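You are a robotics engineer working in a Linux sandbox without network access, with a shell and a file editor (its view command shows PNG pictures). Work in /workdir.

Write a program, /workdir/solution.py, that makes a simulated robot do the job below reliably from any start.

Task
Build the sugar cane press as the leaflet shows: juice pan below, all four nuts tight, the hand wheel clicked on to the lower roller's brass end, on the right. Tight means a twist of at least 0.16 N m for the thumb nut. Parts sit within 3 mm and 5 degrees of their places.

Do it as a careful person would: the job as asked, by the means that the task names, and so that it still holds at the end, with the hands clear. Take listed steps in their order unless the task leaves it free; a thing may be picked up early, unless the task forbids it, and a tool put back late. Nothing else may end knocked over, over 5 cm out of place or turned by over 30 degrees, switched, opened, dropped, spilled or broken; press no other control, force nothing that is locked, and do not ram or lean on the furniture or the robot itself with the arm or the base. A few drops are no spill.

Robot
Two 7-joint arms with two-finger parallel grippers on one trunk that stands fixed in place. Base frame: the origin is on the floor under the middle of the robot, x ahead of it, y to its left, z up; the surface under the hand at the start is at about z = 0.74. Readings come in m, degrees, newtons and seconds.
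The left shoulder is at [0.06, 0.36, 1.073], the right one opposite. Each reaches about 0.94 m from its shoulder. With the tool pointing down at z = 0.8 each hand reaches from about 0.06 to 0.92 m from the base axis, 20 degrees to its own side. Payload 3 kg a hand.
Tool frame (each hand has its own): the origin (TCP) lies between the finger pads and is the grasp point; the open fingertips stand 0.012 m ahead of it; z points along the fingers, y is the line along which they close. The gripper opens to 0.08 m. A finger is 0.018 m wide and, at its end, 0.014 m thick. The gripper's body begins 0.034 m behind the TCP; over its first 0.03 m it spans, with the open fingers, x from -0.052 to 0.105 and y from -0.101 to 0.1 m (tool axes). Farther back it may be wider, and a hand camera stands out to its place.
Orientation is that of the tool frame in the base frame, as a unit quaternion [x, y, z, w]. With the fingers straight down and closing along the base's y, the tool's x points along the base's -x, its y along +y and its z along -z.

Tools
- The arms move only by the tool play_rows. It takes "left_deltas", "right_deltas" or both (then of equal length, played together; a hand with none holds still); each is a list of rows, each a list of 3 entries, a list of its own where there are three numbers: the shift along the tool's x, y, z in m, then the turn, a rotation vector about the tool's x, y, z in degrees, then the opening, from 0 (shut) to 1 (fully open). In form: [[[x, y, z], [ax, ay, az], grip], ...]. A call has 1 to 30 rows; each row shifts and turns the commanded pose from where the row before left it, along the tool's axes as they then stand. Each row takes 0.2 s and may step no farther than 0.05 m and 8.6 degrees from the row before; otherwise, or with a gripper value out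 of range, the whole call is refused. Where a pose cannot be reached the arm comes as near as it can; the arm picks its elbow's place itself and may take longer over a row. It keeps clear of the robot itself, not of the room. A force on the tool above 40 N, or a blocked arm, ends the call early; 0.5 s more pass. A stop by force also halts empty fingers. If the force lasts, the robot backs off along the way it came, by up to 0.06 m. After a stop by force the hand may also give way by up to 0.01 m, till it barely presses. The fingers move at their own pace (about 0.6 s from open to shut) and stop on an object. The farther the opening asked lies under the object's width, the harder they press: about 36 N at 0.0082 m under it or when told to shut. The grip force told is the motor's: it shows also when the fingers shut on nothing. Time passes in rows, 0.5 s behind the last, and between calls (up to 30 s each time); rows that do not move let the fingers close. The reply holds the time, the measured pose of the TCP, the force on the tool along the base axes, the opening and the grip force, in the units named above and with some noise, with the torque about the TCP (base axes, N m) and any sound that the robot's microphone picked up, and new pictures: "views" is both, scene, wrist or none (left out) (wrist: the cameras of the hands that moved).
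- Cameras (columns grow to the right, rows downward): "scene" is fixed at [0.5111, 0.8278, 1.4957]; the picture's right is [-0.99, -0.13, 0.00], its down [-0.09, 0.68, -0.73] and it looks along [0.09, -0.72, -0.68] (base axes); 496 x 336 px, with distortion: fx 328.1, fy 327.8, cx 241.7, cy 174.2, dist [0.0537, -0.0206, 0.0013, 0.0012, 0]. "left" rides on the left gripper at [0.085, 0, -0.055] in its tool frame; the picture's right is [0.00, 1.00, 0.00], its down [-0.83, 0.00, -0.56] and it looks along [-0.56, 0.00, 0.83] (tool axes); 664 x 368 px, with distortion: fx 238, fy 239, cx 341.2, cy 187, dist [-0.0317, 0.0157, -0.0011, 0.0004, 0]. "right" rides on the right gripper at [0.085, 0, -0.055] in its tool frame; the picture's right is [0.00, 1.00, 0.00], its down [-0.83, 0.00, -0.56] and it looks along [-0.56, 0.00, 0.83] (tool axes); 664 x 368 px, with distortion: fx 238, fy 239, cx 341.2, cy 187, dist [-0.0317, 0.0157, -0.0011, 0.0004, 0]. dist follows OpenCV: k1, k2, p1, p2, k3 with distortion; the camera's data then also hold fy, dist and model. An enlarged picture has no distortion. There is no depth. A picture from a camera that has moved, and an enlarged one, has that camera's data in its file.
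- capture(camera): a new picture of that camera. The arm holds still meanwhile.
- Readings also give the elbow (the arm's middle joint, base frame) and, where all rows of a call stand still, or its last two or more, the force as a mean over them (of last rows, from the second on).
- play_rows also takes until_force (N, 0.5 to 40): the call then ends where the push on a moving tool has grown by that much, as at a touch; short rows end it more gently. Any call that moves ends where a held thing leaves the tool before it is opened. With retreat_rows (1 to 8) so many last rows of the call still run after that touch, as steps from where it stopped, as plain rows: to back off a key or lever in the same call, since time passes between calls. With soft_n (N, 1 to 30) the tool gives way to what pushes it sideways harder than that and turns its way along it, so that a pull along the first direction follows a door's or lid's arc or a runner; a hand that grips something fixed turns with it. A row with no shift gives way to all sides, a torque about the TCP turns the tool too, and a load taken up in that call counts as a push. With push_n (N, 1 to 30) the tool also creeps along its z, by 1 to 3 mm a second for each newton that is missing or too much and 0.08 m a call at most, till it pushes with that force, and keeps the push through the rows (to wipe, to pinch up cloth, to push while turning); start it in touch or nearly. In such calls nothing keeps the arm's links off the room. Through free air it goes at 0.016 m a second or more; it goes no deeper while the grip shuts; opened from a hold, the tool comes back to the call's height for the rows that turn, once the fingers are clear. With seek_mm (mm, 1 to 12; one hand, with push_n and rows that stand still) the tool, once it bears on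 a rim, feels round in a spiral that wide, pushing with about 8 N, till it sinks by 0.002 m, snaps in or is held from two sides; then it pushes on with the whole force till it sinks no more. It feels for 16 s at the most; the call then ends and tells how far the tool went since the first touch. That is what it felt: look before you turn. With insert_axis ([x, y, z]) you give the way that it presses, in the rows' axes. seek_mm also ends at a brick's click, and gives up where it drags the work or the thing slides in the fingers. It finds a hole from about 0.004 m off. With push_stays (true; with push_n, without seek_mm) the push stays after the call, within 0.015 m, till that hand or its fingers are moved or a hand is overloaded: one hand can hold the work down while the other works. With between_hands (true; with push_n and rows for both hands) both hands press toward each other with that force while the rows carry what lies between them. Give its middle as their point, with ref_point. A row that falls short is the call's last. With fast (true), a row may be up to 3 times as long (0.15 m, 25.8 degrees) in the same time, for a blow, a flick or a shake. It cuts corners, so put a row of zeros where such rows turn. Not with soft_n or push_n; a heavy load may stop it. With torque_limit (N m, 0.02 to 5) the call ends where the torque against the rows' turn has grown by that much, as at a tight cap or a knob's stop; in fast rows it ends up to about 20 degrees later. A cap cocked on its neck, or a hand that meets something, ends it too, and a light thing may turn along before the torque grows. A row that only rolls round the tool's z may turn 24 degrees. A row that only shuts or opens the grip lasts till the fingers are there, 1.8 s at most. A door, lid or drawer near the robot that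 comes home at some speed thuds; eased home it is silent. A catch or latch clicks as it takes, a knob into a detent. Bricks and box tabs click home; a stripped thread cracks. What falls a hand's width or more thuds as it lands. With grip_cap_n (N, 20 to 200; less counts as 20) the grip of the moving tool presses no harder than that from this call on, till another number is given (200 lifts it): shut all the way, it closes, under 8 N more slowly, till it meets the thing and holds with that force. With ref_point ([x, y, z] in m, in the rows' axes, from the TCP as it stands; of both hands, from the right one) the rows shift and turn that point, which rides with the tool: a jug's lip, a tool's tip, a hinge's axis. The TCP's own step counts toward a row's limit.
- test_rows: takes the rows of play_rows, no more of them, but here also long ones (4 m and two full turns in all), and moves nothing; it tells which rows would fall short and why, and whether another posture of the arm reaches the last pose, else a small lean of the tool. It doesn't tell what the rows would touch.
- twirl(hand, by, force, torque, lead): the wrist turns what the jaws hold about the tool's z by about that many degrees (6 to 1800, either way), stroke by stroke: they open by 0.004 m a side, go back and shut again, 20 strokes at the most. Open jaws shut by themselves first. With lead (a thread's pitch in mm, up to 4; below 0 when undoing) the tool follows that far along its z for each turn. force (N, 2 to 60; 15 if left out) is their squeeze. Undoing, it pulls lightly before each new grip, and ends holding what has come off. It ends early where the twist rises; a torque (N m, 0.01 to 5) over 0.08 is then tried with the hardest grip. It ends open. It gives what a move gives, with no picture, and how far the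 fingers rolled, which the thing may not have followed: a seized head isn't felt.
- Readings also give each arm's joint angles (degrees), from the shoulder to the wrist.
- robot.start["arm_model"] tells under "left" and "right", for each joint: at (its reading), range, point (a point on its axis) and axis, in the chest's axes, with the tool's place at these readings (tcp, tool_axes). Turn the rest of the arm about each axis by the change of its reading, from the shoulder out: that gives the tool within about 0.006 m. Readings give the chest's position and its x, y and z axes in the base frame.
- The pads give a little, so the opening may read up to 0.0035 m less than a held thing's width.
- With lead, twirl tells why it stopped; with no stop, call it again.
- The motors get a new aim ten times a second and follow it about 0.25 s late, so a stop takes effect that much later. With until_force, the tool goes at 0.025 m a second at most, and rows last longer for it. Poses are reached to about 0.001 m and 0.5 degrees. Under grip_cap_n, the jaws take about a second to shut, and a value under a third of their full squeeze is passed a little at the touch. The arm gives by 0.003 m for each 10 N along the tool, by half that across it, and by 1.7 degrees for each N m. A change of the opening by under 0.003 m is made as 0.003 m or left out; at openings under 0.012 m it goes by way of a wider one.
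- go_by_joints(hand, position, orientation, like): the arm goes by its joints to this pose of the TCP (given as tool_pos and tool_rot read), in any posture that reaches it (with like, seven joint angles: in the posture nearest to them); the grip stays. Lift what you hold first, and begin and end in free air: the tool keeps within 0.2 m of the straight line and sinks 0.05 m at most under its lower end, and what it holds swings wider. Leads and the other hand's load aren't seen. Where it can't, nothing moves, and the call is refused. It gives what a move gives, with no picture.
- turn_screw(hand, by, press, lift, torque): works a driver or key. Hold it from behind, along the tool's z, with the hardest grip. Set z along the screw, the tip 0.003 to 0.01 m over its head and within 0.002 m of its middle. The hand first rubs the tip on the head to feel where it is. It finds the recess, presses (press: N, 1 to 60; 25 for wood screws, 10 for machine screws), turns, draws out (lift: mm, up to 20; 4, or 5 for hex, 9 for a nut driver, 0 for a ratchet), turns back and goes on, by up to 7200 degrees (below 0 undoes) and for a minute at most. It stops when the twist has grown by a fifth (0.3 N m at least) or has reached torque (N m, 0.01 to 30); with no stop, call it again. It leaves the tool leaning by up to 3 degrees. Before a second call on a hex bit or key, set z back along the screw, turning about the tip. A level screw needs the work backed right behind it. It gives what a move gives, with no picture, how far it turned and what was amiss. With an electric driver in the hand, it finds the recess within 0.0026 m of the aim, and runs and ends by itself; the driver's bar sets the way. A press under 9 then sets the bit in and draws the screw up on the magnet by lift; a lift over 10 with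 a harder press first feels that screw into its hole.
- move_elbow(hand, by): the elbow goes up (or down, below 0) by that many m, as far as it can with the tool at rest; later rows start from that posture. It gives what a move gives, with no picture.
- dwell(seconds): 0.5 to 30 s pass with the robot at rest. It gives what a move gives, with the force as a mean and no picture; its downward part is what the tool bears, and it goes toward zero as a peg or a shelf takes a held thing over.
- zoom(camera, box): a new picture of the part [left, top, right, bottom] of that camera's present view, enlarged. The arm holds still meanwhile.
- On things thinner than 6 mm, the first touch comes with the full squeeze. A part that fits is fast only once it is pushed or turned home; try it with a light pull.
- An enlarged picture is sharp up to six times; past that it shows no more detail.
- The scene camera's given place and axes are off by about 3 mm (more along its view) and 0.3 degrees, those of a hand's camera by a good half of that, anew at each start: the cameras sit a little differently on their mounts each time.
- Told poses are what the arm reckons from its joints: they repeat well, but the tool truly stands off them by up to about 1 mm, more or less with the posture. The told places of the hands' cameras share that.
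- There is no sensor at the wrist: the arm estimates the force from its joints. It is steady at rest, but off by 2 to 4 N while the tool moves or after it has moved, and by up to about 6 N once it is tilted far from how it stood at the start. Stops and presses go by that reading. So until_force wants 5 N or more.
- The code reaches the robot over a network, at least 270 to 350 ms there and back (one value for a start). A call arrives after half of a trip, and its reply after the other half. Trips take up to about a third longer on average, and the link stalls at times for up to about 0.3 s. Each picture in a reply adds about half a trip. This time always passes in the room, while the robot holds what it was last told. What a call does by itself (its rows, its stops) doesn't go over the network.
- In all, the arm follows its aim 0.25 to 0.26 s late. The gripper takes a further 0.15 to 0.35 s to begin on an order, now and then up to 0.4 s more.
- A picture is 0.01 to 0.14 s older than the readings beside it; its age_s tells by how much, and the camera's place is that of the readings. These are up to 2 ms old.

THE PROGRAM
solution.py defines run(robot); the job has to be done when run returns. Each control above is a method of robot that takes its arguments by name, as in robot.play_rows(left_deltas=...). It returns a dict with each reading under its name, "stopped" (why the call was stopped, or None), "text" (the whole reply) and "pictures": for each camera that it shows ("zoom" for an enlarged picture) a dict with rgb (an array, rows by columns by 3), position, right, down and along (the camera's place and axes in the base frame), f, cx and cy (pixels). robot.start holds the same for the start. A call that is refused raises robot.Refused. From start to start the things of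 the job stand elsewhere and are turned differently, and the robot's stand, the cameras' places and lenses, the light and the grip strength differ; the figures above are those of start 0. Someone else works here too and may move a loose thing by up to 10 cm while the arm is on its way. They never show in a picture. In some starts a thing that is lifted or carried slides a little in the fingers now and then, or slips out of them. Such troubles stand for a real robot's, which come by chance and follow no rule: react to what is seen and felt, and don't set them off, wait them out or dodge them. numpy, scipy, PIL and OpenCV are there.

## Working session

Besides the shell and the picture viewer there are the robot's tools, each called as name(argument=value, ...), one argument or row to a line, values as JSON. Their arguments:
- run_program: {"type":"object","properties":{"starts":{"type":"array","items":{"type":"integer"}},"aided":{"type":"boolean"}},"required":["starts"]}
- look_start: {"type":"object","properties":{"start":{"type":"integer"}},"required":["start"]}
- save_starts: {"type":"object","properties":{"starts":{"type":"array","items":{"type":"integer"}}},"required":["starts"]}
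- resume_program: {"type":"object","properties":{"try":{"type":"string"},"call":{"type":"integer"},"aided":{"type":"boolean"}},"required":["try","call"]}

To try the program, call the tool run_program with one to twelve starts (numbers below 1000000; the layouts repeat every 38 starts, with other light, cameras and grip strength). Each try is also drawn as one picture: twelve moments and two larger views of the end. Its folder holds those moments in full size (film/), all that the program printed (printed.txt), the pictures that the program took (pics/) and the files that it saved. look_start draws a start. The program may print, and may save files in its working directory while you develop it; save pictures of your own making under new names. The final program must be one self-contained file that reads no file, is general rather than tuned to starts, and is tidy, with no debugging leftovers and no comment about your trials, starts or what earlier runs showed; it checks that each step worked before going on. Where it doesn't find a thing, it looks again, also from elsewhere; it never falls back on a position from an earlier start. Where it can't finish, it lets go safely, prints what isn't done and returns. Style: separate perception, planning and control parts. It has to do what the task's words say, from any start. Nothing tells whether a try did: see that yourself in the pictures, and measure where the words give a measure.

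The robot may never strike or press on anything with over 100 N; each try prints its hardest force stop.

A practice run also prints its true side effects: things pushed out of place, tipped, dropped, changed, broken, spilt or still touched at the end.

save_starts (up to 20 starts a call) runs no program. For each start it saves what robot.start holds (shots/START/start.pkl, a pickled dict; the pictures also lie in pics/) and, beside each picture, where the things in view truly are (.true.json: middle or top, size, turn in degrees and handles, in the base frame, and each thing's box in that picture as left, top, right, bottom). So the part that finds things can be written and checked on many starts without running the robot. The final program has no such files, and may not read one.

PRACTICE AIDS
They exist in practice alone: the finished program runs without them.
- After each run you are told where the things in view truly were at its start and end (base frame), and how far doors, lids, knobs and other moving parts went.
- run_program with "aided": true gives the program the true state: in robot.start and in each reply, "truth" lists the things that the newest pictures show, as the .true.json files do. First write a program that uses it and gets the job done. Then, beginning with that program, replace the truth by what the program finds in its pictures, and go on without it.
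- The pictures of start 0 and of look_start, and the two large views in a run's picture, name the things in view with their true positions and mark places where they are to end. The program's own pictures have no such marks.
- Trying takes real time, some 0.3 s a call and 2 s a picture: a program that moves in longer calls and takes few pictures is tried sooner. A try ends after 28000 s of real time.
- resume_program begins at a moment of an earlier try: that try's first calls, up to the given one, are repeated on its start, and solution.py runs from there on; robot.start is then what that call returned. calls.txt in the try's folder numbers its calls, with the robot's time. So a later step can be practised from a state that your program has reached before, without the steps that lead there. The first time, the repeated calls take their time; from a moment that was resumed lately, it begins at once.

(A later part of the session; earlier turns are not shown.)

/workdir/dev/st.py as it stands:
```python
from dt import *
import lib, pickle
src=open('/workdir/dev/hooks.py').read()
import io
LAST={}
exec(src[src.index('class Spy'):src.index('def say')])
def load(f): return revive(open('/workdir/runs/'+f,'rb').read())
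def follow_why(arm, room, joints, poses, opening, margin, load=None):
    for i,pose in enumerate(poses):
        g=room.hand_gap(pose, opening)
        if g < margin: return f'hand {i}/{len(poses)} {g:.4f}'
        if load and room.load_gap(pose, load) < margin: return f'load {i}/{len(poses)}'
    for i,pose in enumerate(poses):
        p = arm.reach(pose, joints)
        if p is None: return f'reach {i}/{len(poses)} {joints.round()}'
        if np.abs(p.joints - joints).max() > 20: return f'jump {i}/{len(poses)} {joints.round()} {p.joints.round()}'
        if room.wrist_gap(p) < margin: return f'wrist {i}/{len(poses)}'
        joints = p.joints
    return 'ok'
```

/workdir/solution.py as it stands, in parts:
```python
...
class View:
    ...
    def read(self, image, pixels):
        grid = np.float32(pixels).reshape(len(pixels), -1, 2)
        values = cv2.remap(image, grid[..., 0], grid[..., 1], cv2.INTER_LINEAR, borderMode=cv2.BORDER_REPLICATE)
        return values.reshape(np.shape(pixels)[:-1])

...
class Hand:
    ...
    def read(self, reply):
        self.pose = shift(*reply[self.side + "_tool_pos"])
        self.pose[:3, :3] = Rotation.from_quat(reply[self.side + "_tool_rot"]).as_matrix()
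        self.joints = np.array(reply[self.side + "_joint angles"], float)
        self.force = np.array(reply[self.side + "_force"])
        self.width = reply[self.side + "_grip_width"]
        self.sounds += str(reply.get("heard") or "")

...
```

```bash
cd /workdir; ls; ls runs | tail -15; ls runs/034_start122/state_*; cat /tmp/t1.py; wc -l src/*; cat dev/drops.py
```

```text
dev
pics
runs
shots
solution.py
src
start0
032_start107
033_start41
033_start45
034_start115
034_start116
034_start118
034_start119
034_start121
034_start122
034_start123
034_start124
034_start125
034_start126
034_start127
034_start148
runs/034_start122/state_044_survey.pkl
runs/034_start122/state_060_jui.pkl
runs/034_start122/state_078_bot.pkl
runs/034_start122/state_094_bot.pkl
runs/034_start122/state_109_dri.pkl
runs/034_start122/state_125_spa.pkl
runs/034_start122/state_141_spa.pkl
runs/034_start122/state_156_pla.pkl
runs/034_start122/state_174_cla.pkl
runs/034_start122/state_277_trouble.pkl
runs/034_start122/state_338_trouble.pkl
runs/034_start122/state_353_trouble.pkl
runs/034_start122/state_368_trouble.pkl
runs/034_start122/state_383_trouble.pkl
runs/034_start122/state_398_trouble.pkl
runs/034_start122/state_413_trouble.pkl
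runs/034_start122/state_428_trouble.pkl
runs/034_start122/state_443_trouble.pkl
runs/034_start122/state_458_trouble.pkl
runs/034_start122/state_473_trouble.pkl
import sys; sys.path.insert(0,'/workdir/dev')
from st import *
job=load('034_start122/state_337_trouble.pkl'); sc=job.scene; room=sc.room()
for side,h in job.hands.both.items():
    s=np.sign(h.arm.shoulder[1]); park=placed(pointing(-s*45),h.arm.shoulder+(0.28,s*0.28,0.02)); g=h.arm.reach_afresh(park)
    print(side,g.joints.round(),h.arm.strain(g),any(routes(h.arm,room,h.joints,h.aim,park,0.08)), any(ways_home(h.arm,room,g,0.08,None)))
print([p.round(2) for p in itertools.islice(sc.free_spots(0.046,0.06,np.array([.69,.11,.75])),6)], sc.ground[:,0].min(), sc.is_on_table((0.29,0.3,0.75)), sc.is_on_table((0.31,0.3,0.75)))
t=job.planner.seat_visit(NUT,HANDLING[NUT].seats[0]); print(t.put.side,t.cost)
    99 src/a_geometry.py
   219 src/b_parts.py
   533 src/c_perception.py
   733 src/d_planning.py
   165 src/e_control.py
   539 src/f_job.py
  2288 total
_run = run
ATTEMPTS = 12
def inject(robot):
    rng = np.random.default_rng(int(abs(robot.start['left_tool_pos'][0]) * 1e4) + int(abs(robot.start['right_tool_pos'][1]) * 1e7))
    big = [PAN, DRIVE_ROLLER, PLAIN_ROLLER, WHEEL, WHEEL][rng.integers(5)]
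    todo = [NUT, NUT, big, *[BEARINGS[i] for i in rng.choice(3, 2, replace=False)]]
    take = Fitter.take
    def dropping(fitter, transfer):
        hand = take(fitter, transfer); kind = transfer.thing.kind
        if kind in todo and transfer.to_seat:
            todo.remove(kind); room = fitter.scene.room(); pose = moved(hand.aim, Z * rng.uniform(-0.03, 0.08))
            if kind in (NUT, *BEARINGS):
                up = moved(hand.aim, Z * 0.07)
                for axis, angle in [((X, Y)[i % 2], a) for a in rng.permutation([65, -65, 50, -50]) for i in range(2)]:
                    p = up @ turn(axis if kind is NUT else X, angle)
                    if angle_between(-Z, p[:3, 2]) < 68 and follow(hand.arm, room, hand.joints, glide(hand.aim, up) + glide(up, p), 0.05, 0.012, hand.load, 8):
                        hand.move(up, p); pose = p; break
            if distance(pose, hand.aim) > 0.001: hand.move(pose)
            load, hand.load = hand.load, None
            hand.set_opening(min(hand.width + 0.008, 0.08)); note('NOW INJECT drop', kind.name, hand.pose[:3, 3], hand.sounds[-20:]); hand.rest()
            hand.load = load; hand.set_opening(0)
        return hand
    Fitter.take = dropping
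def run(robot):
    watch(); inject(robot)
    try: _run(Spy(robot))
    finally: pickle.dump(Spy.views, open('views.pkl', 'wb'))
```

```bash
cd /workdir/dev; export OMP_NUM_THREADS=1; sed -i 's/state_337_trouble/state_338_trouble/' /tmp/t1.py; time python /tmp/t1.py; cat build.sh; cat hooks.py; tail -30 ../solution.py | head -8
```

```text
left [-45. -28.  -0. 143.  -0.  64. -90.] 0.09097213660530545 True True
right [-45. -28.  -0. 143.  -0.  64. -90.] 0.09165476320976385 True True
[array([ 0.71, -0.11,  0.74]), array([ 0.67, -0.16,  0.74]), array([ 0.53, -0.26,  0.74]), array([ 0.35, -0.32,  0.74]), array([ 0.61, -0.23,  0.74]), array([ 0.47, -0.31,  0.74])] 0.20132658122939273 True True
left 0.7084541252195925
#!/bin/bash
# build.sh [extra dev file]: src -> solution.py
cd /workdir; cat src/[a-z]_*.py > dev/lib.py; cat src/[a-z]_*.py "$@" > solution.py


# ======================= DEV HOOKS =======================
import pickle, base64, time, copy, traceback, io, zlib
np.set_printoptions(precision=4, suppress=True, linewidth=200)
def P6(pose): return f"{np.round(pose[:3,3]*1e3,1)}mm {np.round(rotation_vector(pose),2)}deg"
def draw(view, solids, pose, name):
    im = view.rgb.copy()
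    for V, *_ in solids:
        h = cv2.convexHull(np.clip(view.project(carry(pose, V))[0], -2e4, 2e4).astype(np.float32))
        cv2.polylines(im, [np.round(h * 16).astype(np.int32)], True, (255, 0, 255), 1, cv2.LINE_AA, 4)
    cv2.imwrite(name + '.jpg', im[..., ::-1])
_vi = View.__init__
def _view_init(self, picture, *a):
    _vi(self, picture, *a); self.rgb = picture['rgb']; self.args = a; self.n = Spy.n
    if Spy.me: Spy.views.append(dict(n=Spy.n, args=a, pic={k: v for k, v in picture.items() if k != 'rgb'}, truth=Spy.me.last.get('truth')))
View.__init__ = _view_init
class Spy:
    n = 0; me = None; views = []
    def __init__(s, robot): s.robot = robot; s.start = robot.start; s.Refused = robot.Refused; s.log = open('log.txt', 'a'); s.last = robot.start; Spy.me = s
    def __getattr__(s, name):
        f = getattr(s.robot, name)
        def call(**k):
            r = f(**k); s.last = r if name != 'test_rows' else s.last
            Spy.n += 1
            if name in ('test_rows', 'zoom', 'capture') and 'short' not in r['text']: return r
            h = 'left' if ('left_deltas' in k or 'left' in (k.get('hand'), k.get('camera'))) else 'right'
            opts = {a: b for a, b in k.items() if 'deltas' not in a}
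            extra = {a: b for a, b in r.items() if not a.startswith(('left_', 'right_', 'chest')) and a not in ('text', 'pictures', 'truth', 'clock', 'stopped') and 'joints allow' not in a}
            print(Spy.n, r.get('clock'), name, h, len(k.get(h + '_deltas', [])), opts, r.get(h + '_tool_pos'), 'F', r.get(h + '_force'), 'M', r.get(h + '_moment'), 'w', r.get(h + '_grip_width'), r.get(h + '_grip_force'),
                  'J', r.get(h + '_joint angles'), r.get('stopped') or '', extra or '', file=s.log, flush=True)
            return r
        return call
KINDS = {k.name: k for k in (*LOOSE_KINDS, FRAME, LEAFLET)}
class Packer(pickle.Pickler):
    def persistent_id(s, o):
        if isinstance(o, Kind): return ('kind', o.name)
        if isinstance(o, Spy): return ('robot', 0)
        if isinstance(o, type) and globals().get(o.__name__) is o and o.__module__ == Kind.__module__: return ('class', o.__name__)
        if isinstance(o, np.ndarray) and o.dtype == np.uint8 and o.ndim == 3: return ('rgb', o.shape)
class Unpacker(pickle.Unpickler):
    def persistent_load(s, p): return KINDS[p[1]] if p[0] == 'kind' else Spy.me if p[0] == 'robot' else globals()[p[1]] if p[0] == 'class' else np.zeros(p[1], np.uint8)
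def dump(job, name):
    Packer(open(f'state_{Spy.n:03d}_{name}.pkl', 'wb')).dump((job, Spy.n)); pickle.dump(Spy.views, open('views.pkl', 'wb'))
def revive(data):
    job, Spy.n = Unpacker(io.BytesIO(data)).load(); LAST['job'] = job
    return job
def say(*a): print(Spy.n, *a); print('#', *a, file=open('log.txt', 'a'))
def note(*a): print('#', Spy.n, *a, file=open('log.txt', 'a'))
def wrapm(cls, name, after=None, before=None):
    f = getattr(cls, name) if isinstance(cls, type) else cls[name]
    def g(*a, **k):
        b = before(*a, **k) if before else None
        r = f(*a, **k)
        if after: after(r, b, *a, **k)
        return r
    if isinstance(cls, type): setattr(cls, name, g)
    else: cls[name] = g
LAST = {}
def brief(t): return (t.kind.name[:3], *np.round(t.position, 3).tolist(), round(float(t.pose[2, 2]), 1), round(float(t.sureness), 2))
def watch():
    def after_fit(r, b, views, solids, *a, **k): LAST['fit'] = (views, solids, r)
    wrapm(globals(), 'fit', after_fit)
    wrapm(Job, '__init__', lambda r, b, job, robot: LAST.update(job=job))
    def after_sight(r, old, fitter, hand):
        if hand.load.kind in (PAN, *ROLLERS): return
        v, solids, res = LAST['fit']; new = hand.load.pose
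        d = placed(new @ inverse(old), new[:3, 3] - old[:3, 3]); here = (hand.pose @ old)[:3, 3]
        if distance(new, old) > 0.003 or swing(new, old) > 4: draw(v[0], solids[-3:] if hand.load.kind is WHEEL else solids, res.pose, f'held_{Spy.n:03d}')
        T = sorted(tr(Spy.me.last, hand.load.kind.name), key=lambda t: np.linalg.norm(t[0] - here))[:1]
        note('held', hand.load.kind.name, P6(d), {k: round(x, 2) for k, x in res.agreement.items()}, hand.width, 'true', [(np.round((t[0] - here) @ hand.pose[:3, :3] * 1e3, 1).tolist(), t[1], t[2]) for t in T])
    wrapm(Fitter, 'inspect_load', after_sight, lambda fitter, hand: hand.load.pose.copy())
    wrapm(Scout, 'calibrate', lambda r, b, s, hand: note('cal', hand.side, P6(hand.correction), P6(hand.frame), LAST['fit'][2].agreement))
    def after_survey(r, b, job):
        note('survey', [brief(t) for t in job.scene.things], 'leaflet', job.scene.leaflet is not None and P6(job.scene.leaflet), 'strangers', len(job.scene.strangers)); dump(job, 'survey')
    wrapm(Job, 'survey', after_survey)
    def after_advance(r, b, job, kind, seat):
        if r is not None:
            note('installed', r, kind.name, 'cpu', round(time.process_time()), 'true', tr(Spy.me.last, kind.name, (job.scene.frame @ seat)[:3, 3]), (job.scene.frame @ seat)[:3, 3]); dump(job, kind.name[:3])
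    wrapm(Job, 'advance', after_advance)
    def before_recover(fitter):
        job = LAST['job']; LAST['t'] = True
    def after_recover(r, name, fitter):
        dump(LAST['job'], 'trouble')
    wrapm(Fitter, 'back_off', after_recover, before_recover)
    def trouble_init(self, text): Exception.__init__(self, text); note('RECOVER', text)
    Trouble.__init__ = trouble_init
    def before_move(f, t):
        if isinstance(t, Drag): note('take drag', t.press.side, t.thing.kind.name, t.thing.position, 'to', (t.motion @ t.thing.pose)[:3, 3], t.opening)
        else: note('take', t.take.side, t.thing.kind.name, t.thing.position, 'to', 'SEAT' if t.to_seat else 'table', t.put.part[:3, 3], round(t.take.cost, 1), round(t.put.cost, 1), 'cpu', round(time.process_time()))
    wrapm(Fitter, 'carry_out', before=before_move)
    def after_recognise(r, b, views, kind, guess, trust):
        point = guess[:3, 3]
        T = sorted(tr(Spy.me.last, kind.name), key=lambda t: np.linalg.norm(t[0] - point))[:1]
        note('NOW', kind.name, point, 'views', [v.n for v in views], r and (brief(r), round(bearing_of(r.pose[:3, 0])), np.round(r.pose[2, :3], 1)), 'true', T)
    wrapm(globals(), 'recognise', after_recognise)
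    wrapm(Scout, 'look_again', lambda r, b, s, place: note('NOW looked', place, 'missing', [k.name for k in s.scene.missing()]))
    wrapm(globals(), 'fit_pan', lambda r, b, view, seat, frame: note('pan', P6(inverse(seat) @ r)))
def tr(r, name='thumb nut', near=None):
    return [(t['centre'], t['yaw'], t['tilt']) for t in r.get('truth', []) if t['name'] == name and (near is None or np.linalg.norm(np.subtract(t['centre'], near)) < 0.04)]
def extra(r): return {a: str(b)[:75] for a, b in r.items() if not a.startswith(('left_', 'right_', 'chest', 'stopped in')) and 'joints allow' not in a and a not in ('text', 'pictures', 'truth') and b is not None}
def state(hand, tag, ref=None):
    say(tag, 'pos', np.round((hand.pose[:3, 3] - (0 if ref is None else ref)) * 1e3, 1), 'F', hand.force, 'M', hand.robot.last.get(hand.side + '_moment'), 'w', hand.width, 'J7', hand.joints[6], extra(hand.robot.last))
STEPS = [(kind, seat) for kind, handling in HANDLING.items() for seat in handling.seats]
def finish(job, count=99):
    steps = STEPS[sum(t.seated for t in job.scene.things):][:count]
    while steps and job.insist(ATTEMPTS, job.advance, *steps[0]): steps.pop(0)
    job.insist(3, job.withdraw); say('left over', [k.name for k, _ in steps])
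    steps = STEPS[sum(t.seated for t in job.scene.things):][:count]
    while steps and job.insist(ATTEMPTS, job.advance, *steps[0]): steps.pop(0)
    job.insist(3, job.withdraw); say('left over', [k.name for k, _ in steps])
_run = run
ATTEMPTS = 12
def inject(robot):
    rng = np.random.default_rng(int(abs(robot.start['left_tool_pos'][0]) * 1e4) + int(abs(robot.start['right_tool_pos'][1]) * 1e7))
    big = [PAN, DRIVE_ROLLER, PLAIN_ROLLER, WHEEL, WHEEL][rng.integers(5)]
real	0m1.146s
user	0m1.102s
sys	0m0.040s
```

```bash
cd /workdir; cat src/f_job.py
```

```text
# ============================================================================
# The job
# ============================================================================

ATTEMPTS = 30   # moves and tries that one step may take


class Hands:
    """The two hands; one has the table while the other waits out of its way."""

    def __init__(self, robot, arms, scene):
        self.both = {side: Hand(robot, side, arm) for side, arm in arms.items()}
        self.scene = scene
        self.busy = None

    def go(self, hand, pose):
        if not hand.travel(pose, self.scene.room()):
            raise Trouble(f"there is no free way for the {hand.side} hand")

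    def go_to_any(self, hand, poses):
        """Goes to the first of the poses that is easy to get to; tells whether there was one."""
        room = self.scene.room()
        for pose in poses:
            posture = hand.arm.may_reach(pose) and room.hand_gap(pose, hand.width) > 0.02 and hand.arm.reach_afresh(pose)
            if posture and hand.arm.strain(posture) < 1.2 and room.wrist_gap(posture) > 0.02 and hand.travel(pose, room):
                return True
        return False

    def park(self, hand):
        side = np.sign(hand.arm.shoulder[1])
        self.go(hand, placed(pointing(-side * 45), hand.arm.shoulder + (0.28, side * 0.28, 0.02)))

    def use(self, side):
        hand = self.both[side]
        if self.busy is not hand:
            self.park(next(other for other in self.both.values() if other is not hand))
            self.busy = hand
        return hand

    def use_near(self, point):
        return self.use(self.busy.side if abs(point[1]) < 0.08 else "left" if point[1] > 0 else "right")


class Scout:
    """Takes the cameras round and keeps the scene up to date."""

    def __init__(self, hands, scene):
        self.hands, self.scene = hands, scene

    # ---- The first look ----

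    def find_frame(self):
        for side, x, y in (("left", 0.66, 0.08), ("right", 0.66, -0.10), ("left", 0.55, 0.35), ("right", 0.55, -0.35)):
            hand = self.hands.use(side)
            finds = search(hand.view(), [FRAME]) if self.hands.go_to_any(hand, viewpoints((x, y, TABLE), 0.47)) else []
            if finds:
                pose = max(finds, key=lambda find: find.sureness).pose
                self.scene.frame = pose if pose[0, 0] > 0 else pose @ turn(Z, 180)
                return
        raise Trouble("the press frame is not in sight")

    def calibrate(self, hand):
        """Fits the camera's seat and the frame's pose to close views of the empty frame."""
        frame, views = self.scene.frame, []
        side = np.sign(hand.arm.shoulder[1])
        for headings, tilts, height in (((180, 170 * -side), (38, 25), 0.187), ((-90 * side, -120 * side), (5, 20), 0.12),
                                        ((0, 40 * side, -40 * side), (20, 5, -10), 0.12)):
            if self.hands.go_to_any(hand, viewpoints(carry(frame, (0, 0, height)), 0.36 - height, tilts, headings, 4)):
                hand.rest()
                views.append(hand.view(carry(frame, FRAME.corners)))
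        result = fit(views, FRAME.solids, frame, (0.004, 0.004, 0, 0, 0, 1), (0.006, 0.003, 0.0015, 0.001),
                     camera_freedom=(0.0015,) * 3 + (0.2,) * 3)
        if result.score < 0.4:
            raise Trouble("the frame does not match its pictures")
        hand.correction = hand.correction @ result.correction
        hand.frame = self.scene.frame = result.pose

    def survey(self):
        scene, views = self.scene, []
        self.find_frame()
        for side in sorted(self.hands.both, key=lambda side: side != self.hands.busy.side):
            hand = self.hands.use(side)
            self.calibrate(hand)
            for x, y in ((0.03, 0.10), (-0.05, 0.33)):
                if self.hands.go_to_any(hand, viewpoints(carry(scene.frame, (x, np.sign(hand.arm.shoulder[1]) * y, 0)), 0.41)):
                    views.append(hand.view())
        if not views:
            raise Trouble("the hands get to no view of the table")
        scene.leaflet = locate_leaflet(views, scene.frame)
        for view in views:
            scene.add([thing for thing in search(self.masked(view), LOOSE_KINDS) if scene.is_on_table(thing.position)])
        scene.note_stands()
        scene.ground, scene.strangers = read_ground(views, scene.frame, scene.outlines())

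    def masked(self, view, things=()):
        """The view with the leaflet's drawings and these things left out."""
        if self.scene.leaflet is not None:
            view.hide(carry(self.scene.leaflet, LEAFLET.corners), 0.004)
        for thing in things:
            for corners, _ in thing.kind.solids:
                view.hide(carry(thing.pose, corners), 0.004)
        return view

    # ---- Looking again ----

    def close_views(self, thing):
        """Pictures of a part from two sides, as far as a hand gets there."""
        hand, scene, length = self.hands.use_near(thing.position), self.scene, thing.kind.length
        room, across = scene.room(thing), bearing_of(thing.pose[:3, 0]) + 90 * (thing.kind not in (*ROLLERS, WHEEL))
        headings = sorted(range(-180, 180, 30), key=lambda heading: abs(np.sin(np.radians(heading - across))))
        for _ in range(2):
            poses = [pose for span in (0.15 + 0.7 * length, 0.29)
                     for pose in viewpoints(thing.position, span, (-12, 8, 28, 45), headings, 6) if room.lets_see(pose, thing)]
            if self.hands.go_to_any(hand, sorted(poses, key=lambda pose: not scene.is_backdrop(pose, thing))):
                yield self.masked(hand.view(thing.position + box(*[(-0.8 * length, 0.8 * length)] * 2, (0, 0))))
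                headings = [heading for heading in headings if abs(wrap(heading - lean_and_heading(hand.pose)[1])) > 50]

    def examine(self, thing, trust=0.0):
        """Puts in the place of a guess what close looks show there."""
        scene = self.scene
        scene.things += [thing] * (thing not in scene.things)
        try:
            views = list(self.close_views(thing))
        finally:
            scene.things.remove(thing)
        found = views and recognise(views, thing.kind, thing.pose, trust)
        if found and scene.is_on_table(found.position):
            scene.add([found])

    def sees_in_seat(self, kind, seat):
        pose = self.scene.frame @ seat
        hand, room = self.hands.use_near(pose[:3, 3]), self.scene.room()
        headings = (90, 120, 60, 150) if seat[1, 3] < 0 else (-90, -120, -60, -150)   # with the table behind it
        poses = (tool for tool in viewpoints(pose[:3, 3], 0.24, (-12, 8, 28), headings + HEADINGS) if room.lets_see(tool, Thing(kind, pose)))
        return self.hands.go_to_any(hand, poses) and is_present(hand.view(carry(pose, kind.corners)), kind, pose)

    def lookouts(self, place):
        """Wide views of the table: round one place first, then of all of it from several sides."""
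        points = [carry(self.scene.frame, (x, side * y, 0))
                  for x, y in ((0.03, 0.10), (-0.05, 0.33), (-0.25, 0.12), (0.02, 0.58)) for side in SIDES]
        points.sort(key=lambda point: (point[1] * place[1] < 0, np.linalg.norm(point - place)))
        for headings in (HEADINGS, HEADINGS[::-1], HEADINGS[5:]):
            for point in [np.array([*place[:2], TABLE])] + points:
                hand = self.hands.use_near(point)
                if self.hands.go_to_any(hand, viewpoints(point, 0.36, headings=headings)):
                    yield hand.view()

    def look_again(self, place):
        """Looks round a place, and on from there till every part is accounted for."""
        scene, tried = self.scene, []
        for view in self.lookouts(place):
            scene.things = [thing for thing in scene.things if thing.seated or not is_gone(view, thing)]
            for kind in scene.missing():
                ground = table_mask(view) * (1 - self.masked(view, scene.things).hidden)
                finds = [Thing(kind, pose) for pose in rough_finds(view, kind, ground, kind.rests) if scene.is_on_table(pose[:3, 3])]
                for find in finds[:3]:
                    if kind in scene.missing() and sum(distance(find.pose, other) < 0.025 for other in tried) < 2:
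                        tried.append(find.pose)
                        self.examine(find)
            if not scene.missing():
                return


class Fitter:
    """Carries out the planner's moves and checks each of them."""

    def __init__(self, hands, scout, scene):
        self.hands, self.scout, self.scene = hands, scout, scene
        self.stance = None     # the one that is being tried
        self.way_back = None   # the pose from which the hand went in, while it is in
        self.doubted = []      # poses at which the hand came for a part and did not see it

    def carry_out(self, move):
        """Makes a move; tells whether it brought a part to its seat."""
        if isinstance(move, Drag):
            self.drag(move)
            return False
        hand = self.take(move)
        if move.to_seat:
            {PAN: self.seat_pan, NUT: self.seat_nut, WHEEL: self.seat_wheel}.get(move.thing.kind, self.seat_by_lowering)(hand, move)
        else:
            self.put_down(hand, move.put)
        return move.to_seat

    def go_in_at(self, hand, stance):
        self.stance = stance
        self.hands.go(hand, stance.outer)
        self.way_back = hand.aim

    def come_out(self, hand, way):
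        hand.move(moved(hand.aim, way), stride=0.02 if hand.load else 0.03)
        self.way_back = None

    def back_off(self):
        """Takes the hand out of a trouble, the way it came or else a little upward."""
        hand, pose = self.hands.busy, self.way_back
        self.way_back = None
        hand.feel(moved(hand.aim, Z * np.clip(OPEN_AIR - hand.aim[2, 3], 0.001, 0.04)) if pose is None else pose, 15, 0.01)

    # ---- On the table ----

    def approach(self, thing, stance, opening):
        """Goes over a part and looks at it from close by; gives the hand and its pose for where the part really lies."""
        hand, scene = self.hands.use(stance.side), self.scene
        hand.opening = opening
        self.go_in_at(hand, stance)
        view = hand.view()
        seen = confirm(view, thing.kind, thing.pose)
        if not seen or distance(seen.pose, thing.pose) > 0.012 or swing(seen.pose, thing.pose) > 6:
            # Where close looks have since found the part in the very same place, it is this view that is poor.
            seen = thing if any(distance(pose, thing.pose) < 0.003 for pose in self.doubted) else None
            self.doubted.append(thing.pose)
        gone = [other for other in scene.loose() if (seen is None if other is thing else is_gone(view, other))]
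        if gone:
            scene.things = [other for other in scene.things if other not in gone]
            raise Trouble(f"the {gone[-1].kind.name} is not where it was")
        tool, thing.pose = seen.pose @ inverse(thing.pose) @ stance.tool, seen.pose
        if scene.room(thing).hand_gap(tool, opening) < WORK_MARGIN / 3:
            raise Trouble(f"there is less room round the {thing.kind.name} than it seemed")
        scene.things.remove(thing)
        return hand, tool

    def take(self, transfer):
        kind, width = transfer.thing.kind, transfer.grip.width
        hand, tool = self.approach(transfer.thing, transfer.take, width + JAW_ROOM)
        hand.move(moved(tool, 0.6 * way_up(kind, tool)))
        if hand.feel(tool):
            raise Trouble(f"the hand touched something on its way to the {kind.name}")
        hand.set_opening(0)
        if abs(hand.width - width) > min(0.004, 0.75 * width):
            hand.set_opening(width + JAW_ROOM)
            raise Trouble(f"the fingers missed the {kind.name}")
        # The fingers centre the part between them; along them and across, it stays where it lay.
        hand.load = Load(kind, moved(transfer.load.pose, (inverse(hand.pose) @ tool)[:3, 3] * (1, 0, 1)), hand.width)
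        self.way_back = moved(hand.aim, Z * HOVER)
        self.come_out(hand, Z * HOVER)
        return hand

    def inspect_load(self, hand):
        """Finds from a picture how the part really lies in the fingers."""
        load = hand.load
        if load.kind not in (PAN, *ROLLERS):   # their polish mirrors too much for that
            pose = hand.pose @ load.pose
            load.pose = inverse(hand.pose) @ fit_in_hand(hand.view(carry(pose, load.kind.corners)), load.kind, pose)

    def tool_for(self, hand, part, stance):
        """The tool pose that puts the held part at a pose, from a fresh look; it may not be far from the planned one."""
        self.inspect_load(hand)
        tool = part @ inverse(hand.load.pose)
        if distance(tool, stance.tool) > 0.009 or swing(tool, stance.tool) > 10:
            raise Slip(f"the {hand.load.kind.name} has shifted in the fingers")
        return tool

    def let_go(self, hand, way_out):
        hand.load = None
        hand.set_opening(hand.width + RELEASE_ROOM + 0.001)
        self.come_out(hand, way_out)

    def put_down(self, hand, stance):
        kind = hand.load.kind
        self.go_in_at(hand, stance)
        tool = self.tool_for(hand, stance.part, stance)
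        hand.move(moved(tool, Z * 0.045))
        hand.feel(moved(tool, -Z * 0.006))
        self.let_go(hand, way_up(kind, tool))
        self.scout.examine(Thing(kind, settled(kind, stance.part)), trust=0.4)

    def drag(self, drag):
        thing, scene = drag.thing, self.scene
        hand, tool = self.approach(thing, drag.press, drag.opening)
        hand.move(moved(tool, Z * 0.025))
        if thing.kind is WHEEL:
            hand.feel(tool)
            hand.set_opening(0)
            scene.stands[WHEEL], scene.holder_turned = drag.motion @ scene.stands[WHEEL], True
        else:
            hand.feel(moved(tool, -Z * 0.007), stride=0.003)
            if distance(hand.pose, tool) > 0.0045:
                raise Trouble(f"the fingertip missed the {thing.kind.name}")
            hand.nudge(Z * (hand.pose[2, 3] - 0.003 - hand.aim[2, 3]))
        self.way_back = drag.motion @ self.way_back
        hand.move(drag.motion @ hand.aim, stride=0.008)
        hand.set_opening(drag.opening)
        self.come_out(hand, Z * HOVER)
        self.scout.examine(Thing(thing.kind, drag.motion @ thing.pose), trust=0.4)

    # ---- In the press ----

    def tries(self, hand, transfer, offsets):
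        """Brings the part before its seat and gives, from a fresh look for each try, the tool pose that seats it.

        The hand draws back between the tries. They end early where the part has caught hold.
        """
        name = hand.load.kind.name
        self.go_in_at(hand, transfer.put)
        for offset in offsets:
            tool = moved(self.tool_for(hand, self.seat_for(hand, transfer), transfer.put), offset)
            hand.move(moved(tool, HANDLING[hand.load.kind].entry))
            self.way_back = hand.aim
            yield tool
            if hand.feel(self.way_back, 15, 0.01):
                return
        raise Trouble(f"the {name} does not go to its seat")

    def seat_for(self, hand, transfer):
        """The part's seat as this hand sees the frame."""
        return hand.frame @ inverse(self.scene.frame) @ transfer.put.part

    def check_seat(self, hand, transfer):
        """Takes a picture of the seat and notes the part there, if it shows."""
        kind, seat = transfer.thing.kind, self.seat_for(hand, transfer)
        view = hand.view(carry(seat, kind.corners))
        if not is_present(view, kind, seat):
            raise Trouble(f"the {kind.name} did not stay in its seat")
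        self.scene.things.append(Thing(kind, transfer.put.part, seated=True))

    def lower(self, hand, transfer, gate, offsets):
        """Lowers the part to its seat. Where it lands on the gate, that high over the seat, it tries beside."""
        short = transfer.put.short
        for tool in self.tries(hand, transfer, offsets):
            hand.move(moved(tool, Z * (gate + 0.007)))
            hand.feel(moved(tool, Z * (short or -0.006)))
            if hand.pose[2, 3] - tool[2, 3] < (short + gate) / 2:
                break

    def seat_by_lowering(self, hand, transfer):
        entry = HANDLING[hand.load.kind].entry
        if hand.load.kind in BEARINGS:
            self.lower(hand, transfer, entry[2] - 0.018, [0.0009 * way for way in (0 * X, 0 * X, X, -X, Y, -Y)])
        else:
            self.lower(hand, transfer, ROLLER_RADIUS, [Y * across for across in both_ways(0, 0.002, 0.004)])
        self.let_go(hand, entry - Z * transfer.put.short)
        self.check_seat(hand, transfer)

    def seat_pan(self, hand, transfer):
        """Nothing guides the pan closely, so it is taken again and shifted till a picture shows it in its place."""
        entry, seat, grip = HANDLING[PAN].entry, self.seat_for(hand, transfer), transfer.grip
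        self.lower(hand, transfer, PEDESTAL_TOP - PLATE_TOP, [Y * across for across in both_ways(0, 0.002, 0.004)])
        for shifts_left in (3, 2, 1, 0):
            tool = hand.aim
            self.let_go(hand, entry)
            seen = fit_pan(hand.view(carry(seat, PAN.corners)), seat, hand.frame)
            miss = np.abs((seen - seat)[:3, 3] @ tool[:3, :3])   # along their closing line, the fingers know better
            if not shifts_left or (np.all(miss < (0.0016, 0.004, 0.0016)) and swing(seen, seat) < 2.5):
                break
            tool, self.way_back = seen @ grip.pose, hand.aim
            hand.move(moved(tool, Z * 0.03))
            hand.feel(tool)
            hand.set_opening(0)
            hand.move(moved(hand.aim, Z * 0.002), moved(seat @ grip.pose, Z * 0.002))
            hand.feel(moved(hand.aim, -Z * 0.006), stride=0.003)
        self.check_seat(hand, transfer)

    def seat_nut(self, hand, transfer):
        """Sets the nut on its stud, where it sinks a little before the thread begins, and runs it down tight."""
        for tool in self.tries(hand, transfer, [0 * X] * 3):
            on_tip = moved(tool, Z * (STUD_TOP - CLAMP_TOP))
            hand.move(moved(on_tip, Z * 0.007))
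            hand.feel(moved(on_tip, -Z * 0.011), stride=0.002)
            if on_tip[2, 3] - hand.pose[2, 3] < 0.003:
                hand.seek(-Z, 0.004)
            if 0.003 < on_tip[2, 3] - hand.pose[2, 3] < 0.009:
                break
        self.tighten(hand, transfer, hand.pose @ hand.load.pose @ transfer.grip.pose)

    def tighten(self, hand, transfer, start):
        """Runs the nut down its stud. The tool creeps off as it turns, so it is set back over the stud now and then."""
        hand.load, run = None, max(start[2, 3] - transfer.put.tool[2, 3], 0)
        for turns in np.arange(0, 13, 1.5):
            roll = turn(Z, bearing_of((inverse(start) @ hand.pose)[:3, 0]))
            centred = moved(start @ roll, -Z * min(turns * NUT_PITCH / 1000, run))
            if distance(centred, hand.pose) > 0.0018 or swing(centred, hand.pose) > 1.5:
                hand.set_opening(transfer.grip.width + JAW_ROOM)
                hand.move(centred)
            stopped = hand.twirl(by=540, force=15, torque=0.22, lead=NUT_PITCH)
            if "torque" in stopped or hand.width < EMPTY:
                break
        if "torque" not in stopped:
            hand.set_opening(0)
            hand.load = replace(transfer.load, width=hand.width) if hand.width > EMPTY else None
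            raise Trouble("the thumb nut does not come tight")
        hand.twirl(by=20, force=15, torque=0.3, lead=NUT_PITCH)
        self.come_out(hand, Z * 0.045)
        self.check_seat(hand, transfer)

    def tighten_again(self, transfer):
        """Goes to a nut that is on its stud already."""
        hand, start = self.hands.use(transfer.put.side), moved(transfer.put.tool, Z * 0.004)
        hand.opening = transfer.grip.width + JAW_ROOM
        self.go_in_at(hand, transfer.put)
        if hand.feel(start):
            raise Trouble("the hand touched something on its way to the thumb nut")
        self.tighten(hand, transfer, start)

    def seat_wheel(self, hand, transfer):
        """Slides the wheel on, pushes till it clicks, tries it with a pull and leaves the roller in the middle of its play."""
        for tool in self.tries(hand, transfer, [0.0015 * way for way in (0 * X, Z, -Z, X, -X)]):
            before_tip = moved(tool, Y * (SHOULDER - BRASS_END - 0.007))
            hand.move(before_tip)
            idle = hand.force[1]
            hand.feel(moved(tool, Y * 0.004), stride=0.003)
            if hand.pose[1, 3] > tool[1, 3] - 0.008:
                break
            hand.move(before_tip, stride=0.005)
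        for _ in range(3):
            far, near = self.push_till_click(hand, idle), self.pull_lightly(hand, idle)
            if near > far - 0.012:
                break
        else:
            raise Trouble("the hand wheel does not click on")
        for _ in range(20):
            if hand.pose[1, 3] > (near + far) / 2 - 0.0007:
                break
            hand.nudge(Y * (0.002 if hand.force[1] > idle + 2 else 0.001))
        self.let_go(hand, way_up(WHEEL, tool))
        self.check_seat(hand, transfer)

    @staticmethod
    def push_till_click(hand, idle):
        """Pushes harder and harder to the left; tells how far the tool got."""
        hand.sounds = ""
        for _ in range(25):
            if "snap" in hand.sounds or np.linalg.norm(hand.force) > 36:
                break
            hand.nudge(Y * (0.003 if idle - hand.force[1] < 15 else 0.0015))
        far = hand.pose[1, 3]
        hand.nudge(Y * (far - hand.aim[1, 3]))
        return far

    @staticmethod
    def pull_lightly(hand, idle):
        """Pulls to the right till something holds, or past all play; tells how far the tool got."""
        start = hand.pose[1, 3]
        for _ in range(15):
            if hand.force[1] - idle > 9 or hand.pose[1, 3] < start - 0.014:
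                break
            hand.nudge(Y * -0.002)
        return hand.pose[1, 3]


class Job:
    """Goes through the leaflet's steps and deals with what goes wrong."""

    def __init__(self, robot):
        chest = shift(*robot.start["chest position"])
        chest[:3, :3] = np.array(robot.start["chest axes"]).T
        arms = {side: Arm(model, chest) for side, model in robot.start["arm_model"].items()}
        self.scene = Scene()
        self.planner = Planner(arms, self.scene)
        self.hands = Hands(robot, arms, self.scene)
        self.scout = Scout(self.hands, self.scene)
        self.fitter = Fitter(self.hands, self.scout, self.scene)
        self.trouble_spot = None   # where something went wrong, till it has been looked at

    def attempt(self, action, *arguments):
        """What the action gives, or None where it ran into trouble."""
        fitter = self.fitter
        fitter.stance = None
        try:
            return action(*arguments)
        except Trouble as trouble:
            print(f"Trouble: {trouble}.")
            if fitter.stance and not isinstance(trouble, Slip):
                self.planner.failed.append(fitter.stance)
        if self.hands.busy:
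            self.trouble_spot = self.hands.busy.pose[:3, 3]
            with contextlib.suppress(Trouble):
                fitter.back_off()
        return None

    def survey(self):
        self.scout.survey()
        self.trouble_spot = self.scene.frame[:3, 3] if self.scene.missing() else None
        return True

    def unload(self):
        """Sets down what the hand still holds after a trouble."""
        hand = self.hands.busy
        if hand.load:
            stance = next(self.planner.set_downs(hand.side, hand.load, hand.pose[:3, 3]), None)
            if stance is None:
                raise Trouble(f"there is no place for the {hand.load.kind.name}")
            self.fitter.put_down(hand, stance)

    def adopt(self, kind, seat):
        """Accepts a lost part that turns out to be in its seat; a nut has to be tried first."""
        if kind is not NUT:
            self.scene.things.append(Thing(kind, self.scene.frame @ seat, seated=True))
            return True
        transfer = self.planner.seat_visit(kind, seat)
        if transfer:
            self.fitter.tighten_again(transfer)
        return bool(transfer)

    def advance(self, kind, seat):
        """Makes the next move of a step. True: the part is in its seat; False: there is no way to get it there."""
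        self.unload()
        if self.trouble_spot is not None or not self.scene.loose(kind):
            self.scout.look_again(self.hands.busy.pose[:3, 3] if self.trouble_spot is None else self.trouble_spot)
            self.trouble_spot = None
            if kind in self.scene.missing() and self.scout.sees_in_seat(kind, seat):
                return self.adopt(kind, seat)
        move = self.planner.next_move(kind, seat, self.hands.busy.side)
        if move is None:
            self.planner.failed.clear()
            for thing in self.scene.loose(kind):
                self.scout.examine(thing)
            move = self.planner.next_move(kind, seat, self.hands.busy.side)
        return move is not None and (self.fitter.carry_out(move) or None)

    def insist(self, attempts, action, *arguments):
        """Repeats an action till it says yes or no."""
        outcomes = (self.attempt(action, *arguments) for _ in range(attempts))
        return next((outcome for outcome in outcomes if outcome is not None), False)

    def withdraw(self):
        """Leaves the table with empty hands; a part that has no place is lowered till it rests."""
        hand = self.hands.busy
        if hand and hand.load:
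            self.attempt(self.unload)
        if hand and hand.load:
            hand.feel(placed(hand.aim, (*hand.aim[:2, 3], TABLE)))
            self.fitter.let_go(hand, Z * HOVER)
        if hand:
            self.hands.park(self.hands.busy)
        return True


def run(robot):
    job = Job(robot)
    steps = [(kind, seat) for kind, handling in HANDLING.items() for seat in handling.seats]
    if job.insist(3, job.survey):
        while steps and job.insist(ATTEMPTS, job.advance, *steps[0]):
            steps.pop(0)
            job.planner.failed.clear()
    job.insist(3, job.withdraw)
    print("Not fitted: " + ", ".join(kind.name for kind, _ in steps) if steps else "The press is built.")
```

```bash
cd /workdir; cat dev/hooks.py dev/drops.py > /tmp/y.py; dev/build.sh /tmp/y.py; python -c "import ast;ast.parse(open('solution.py').read())"
```

```text
(no output)
```

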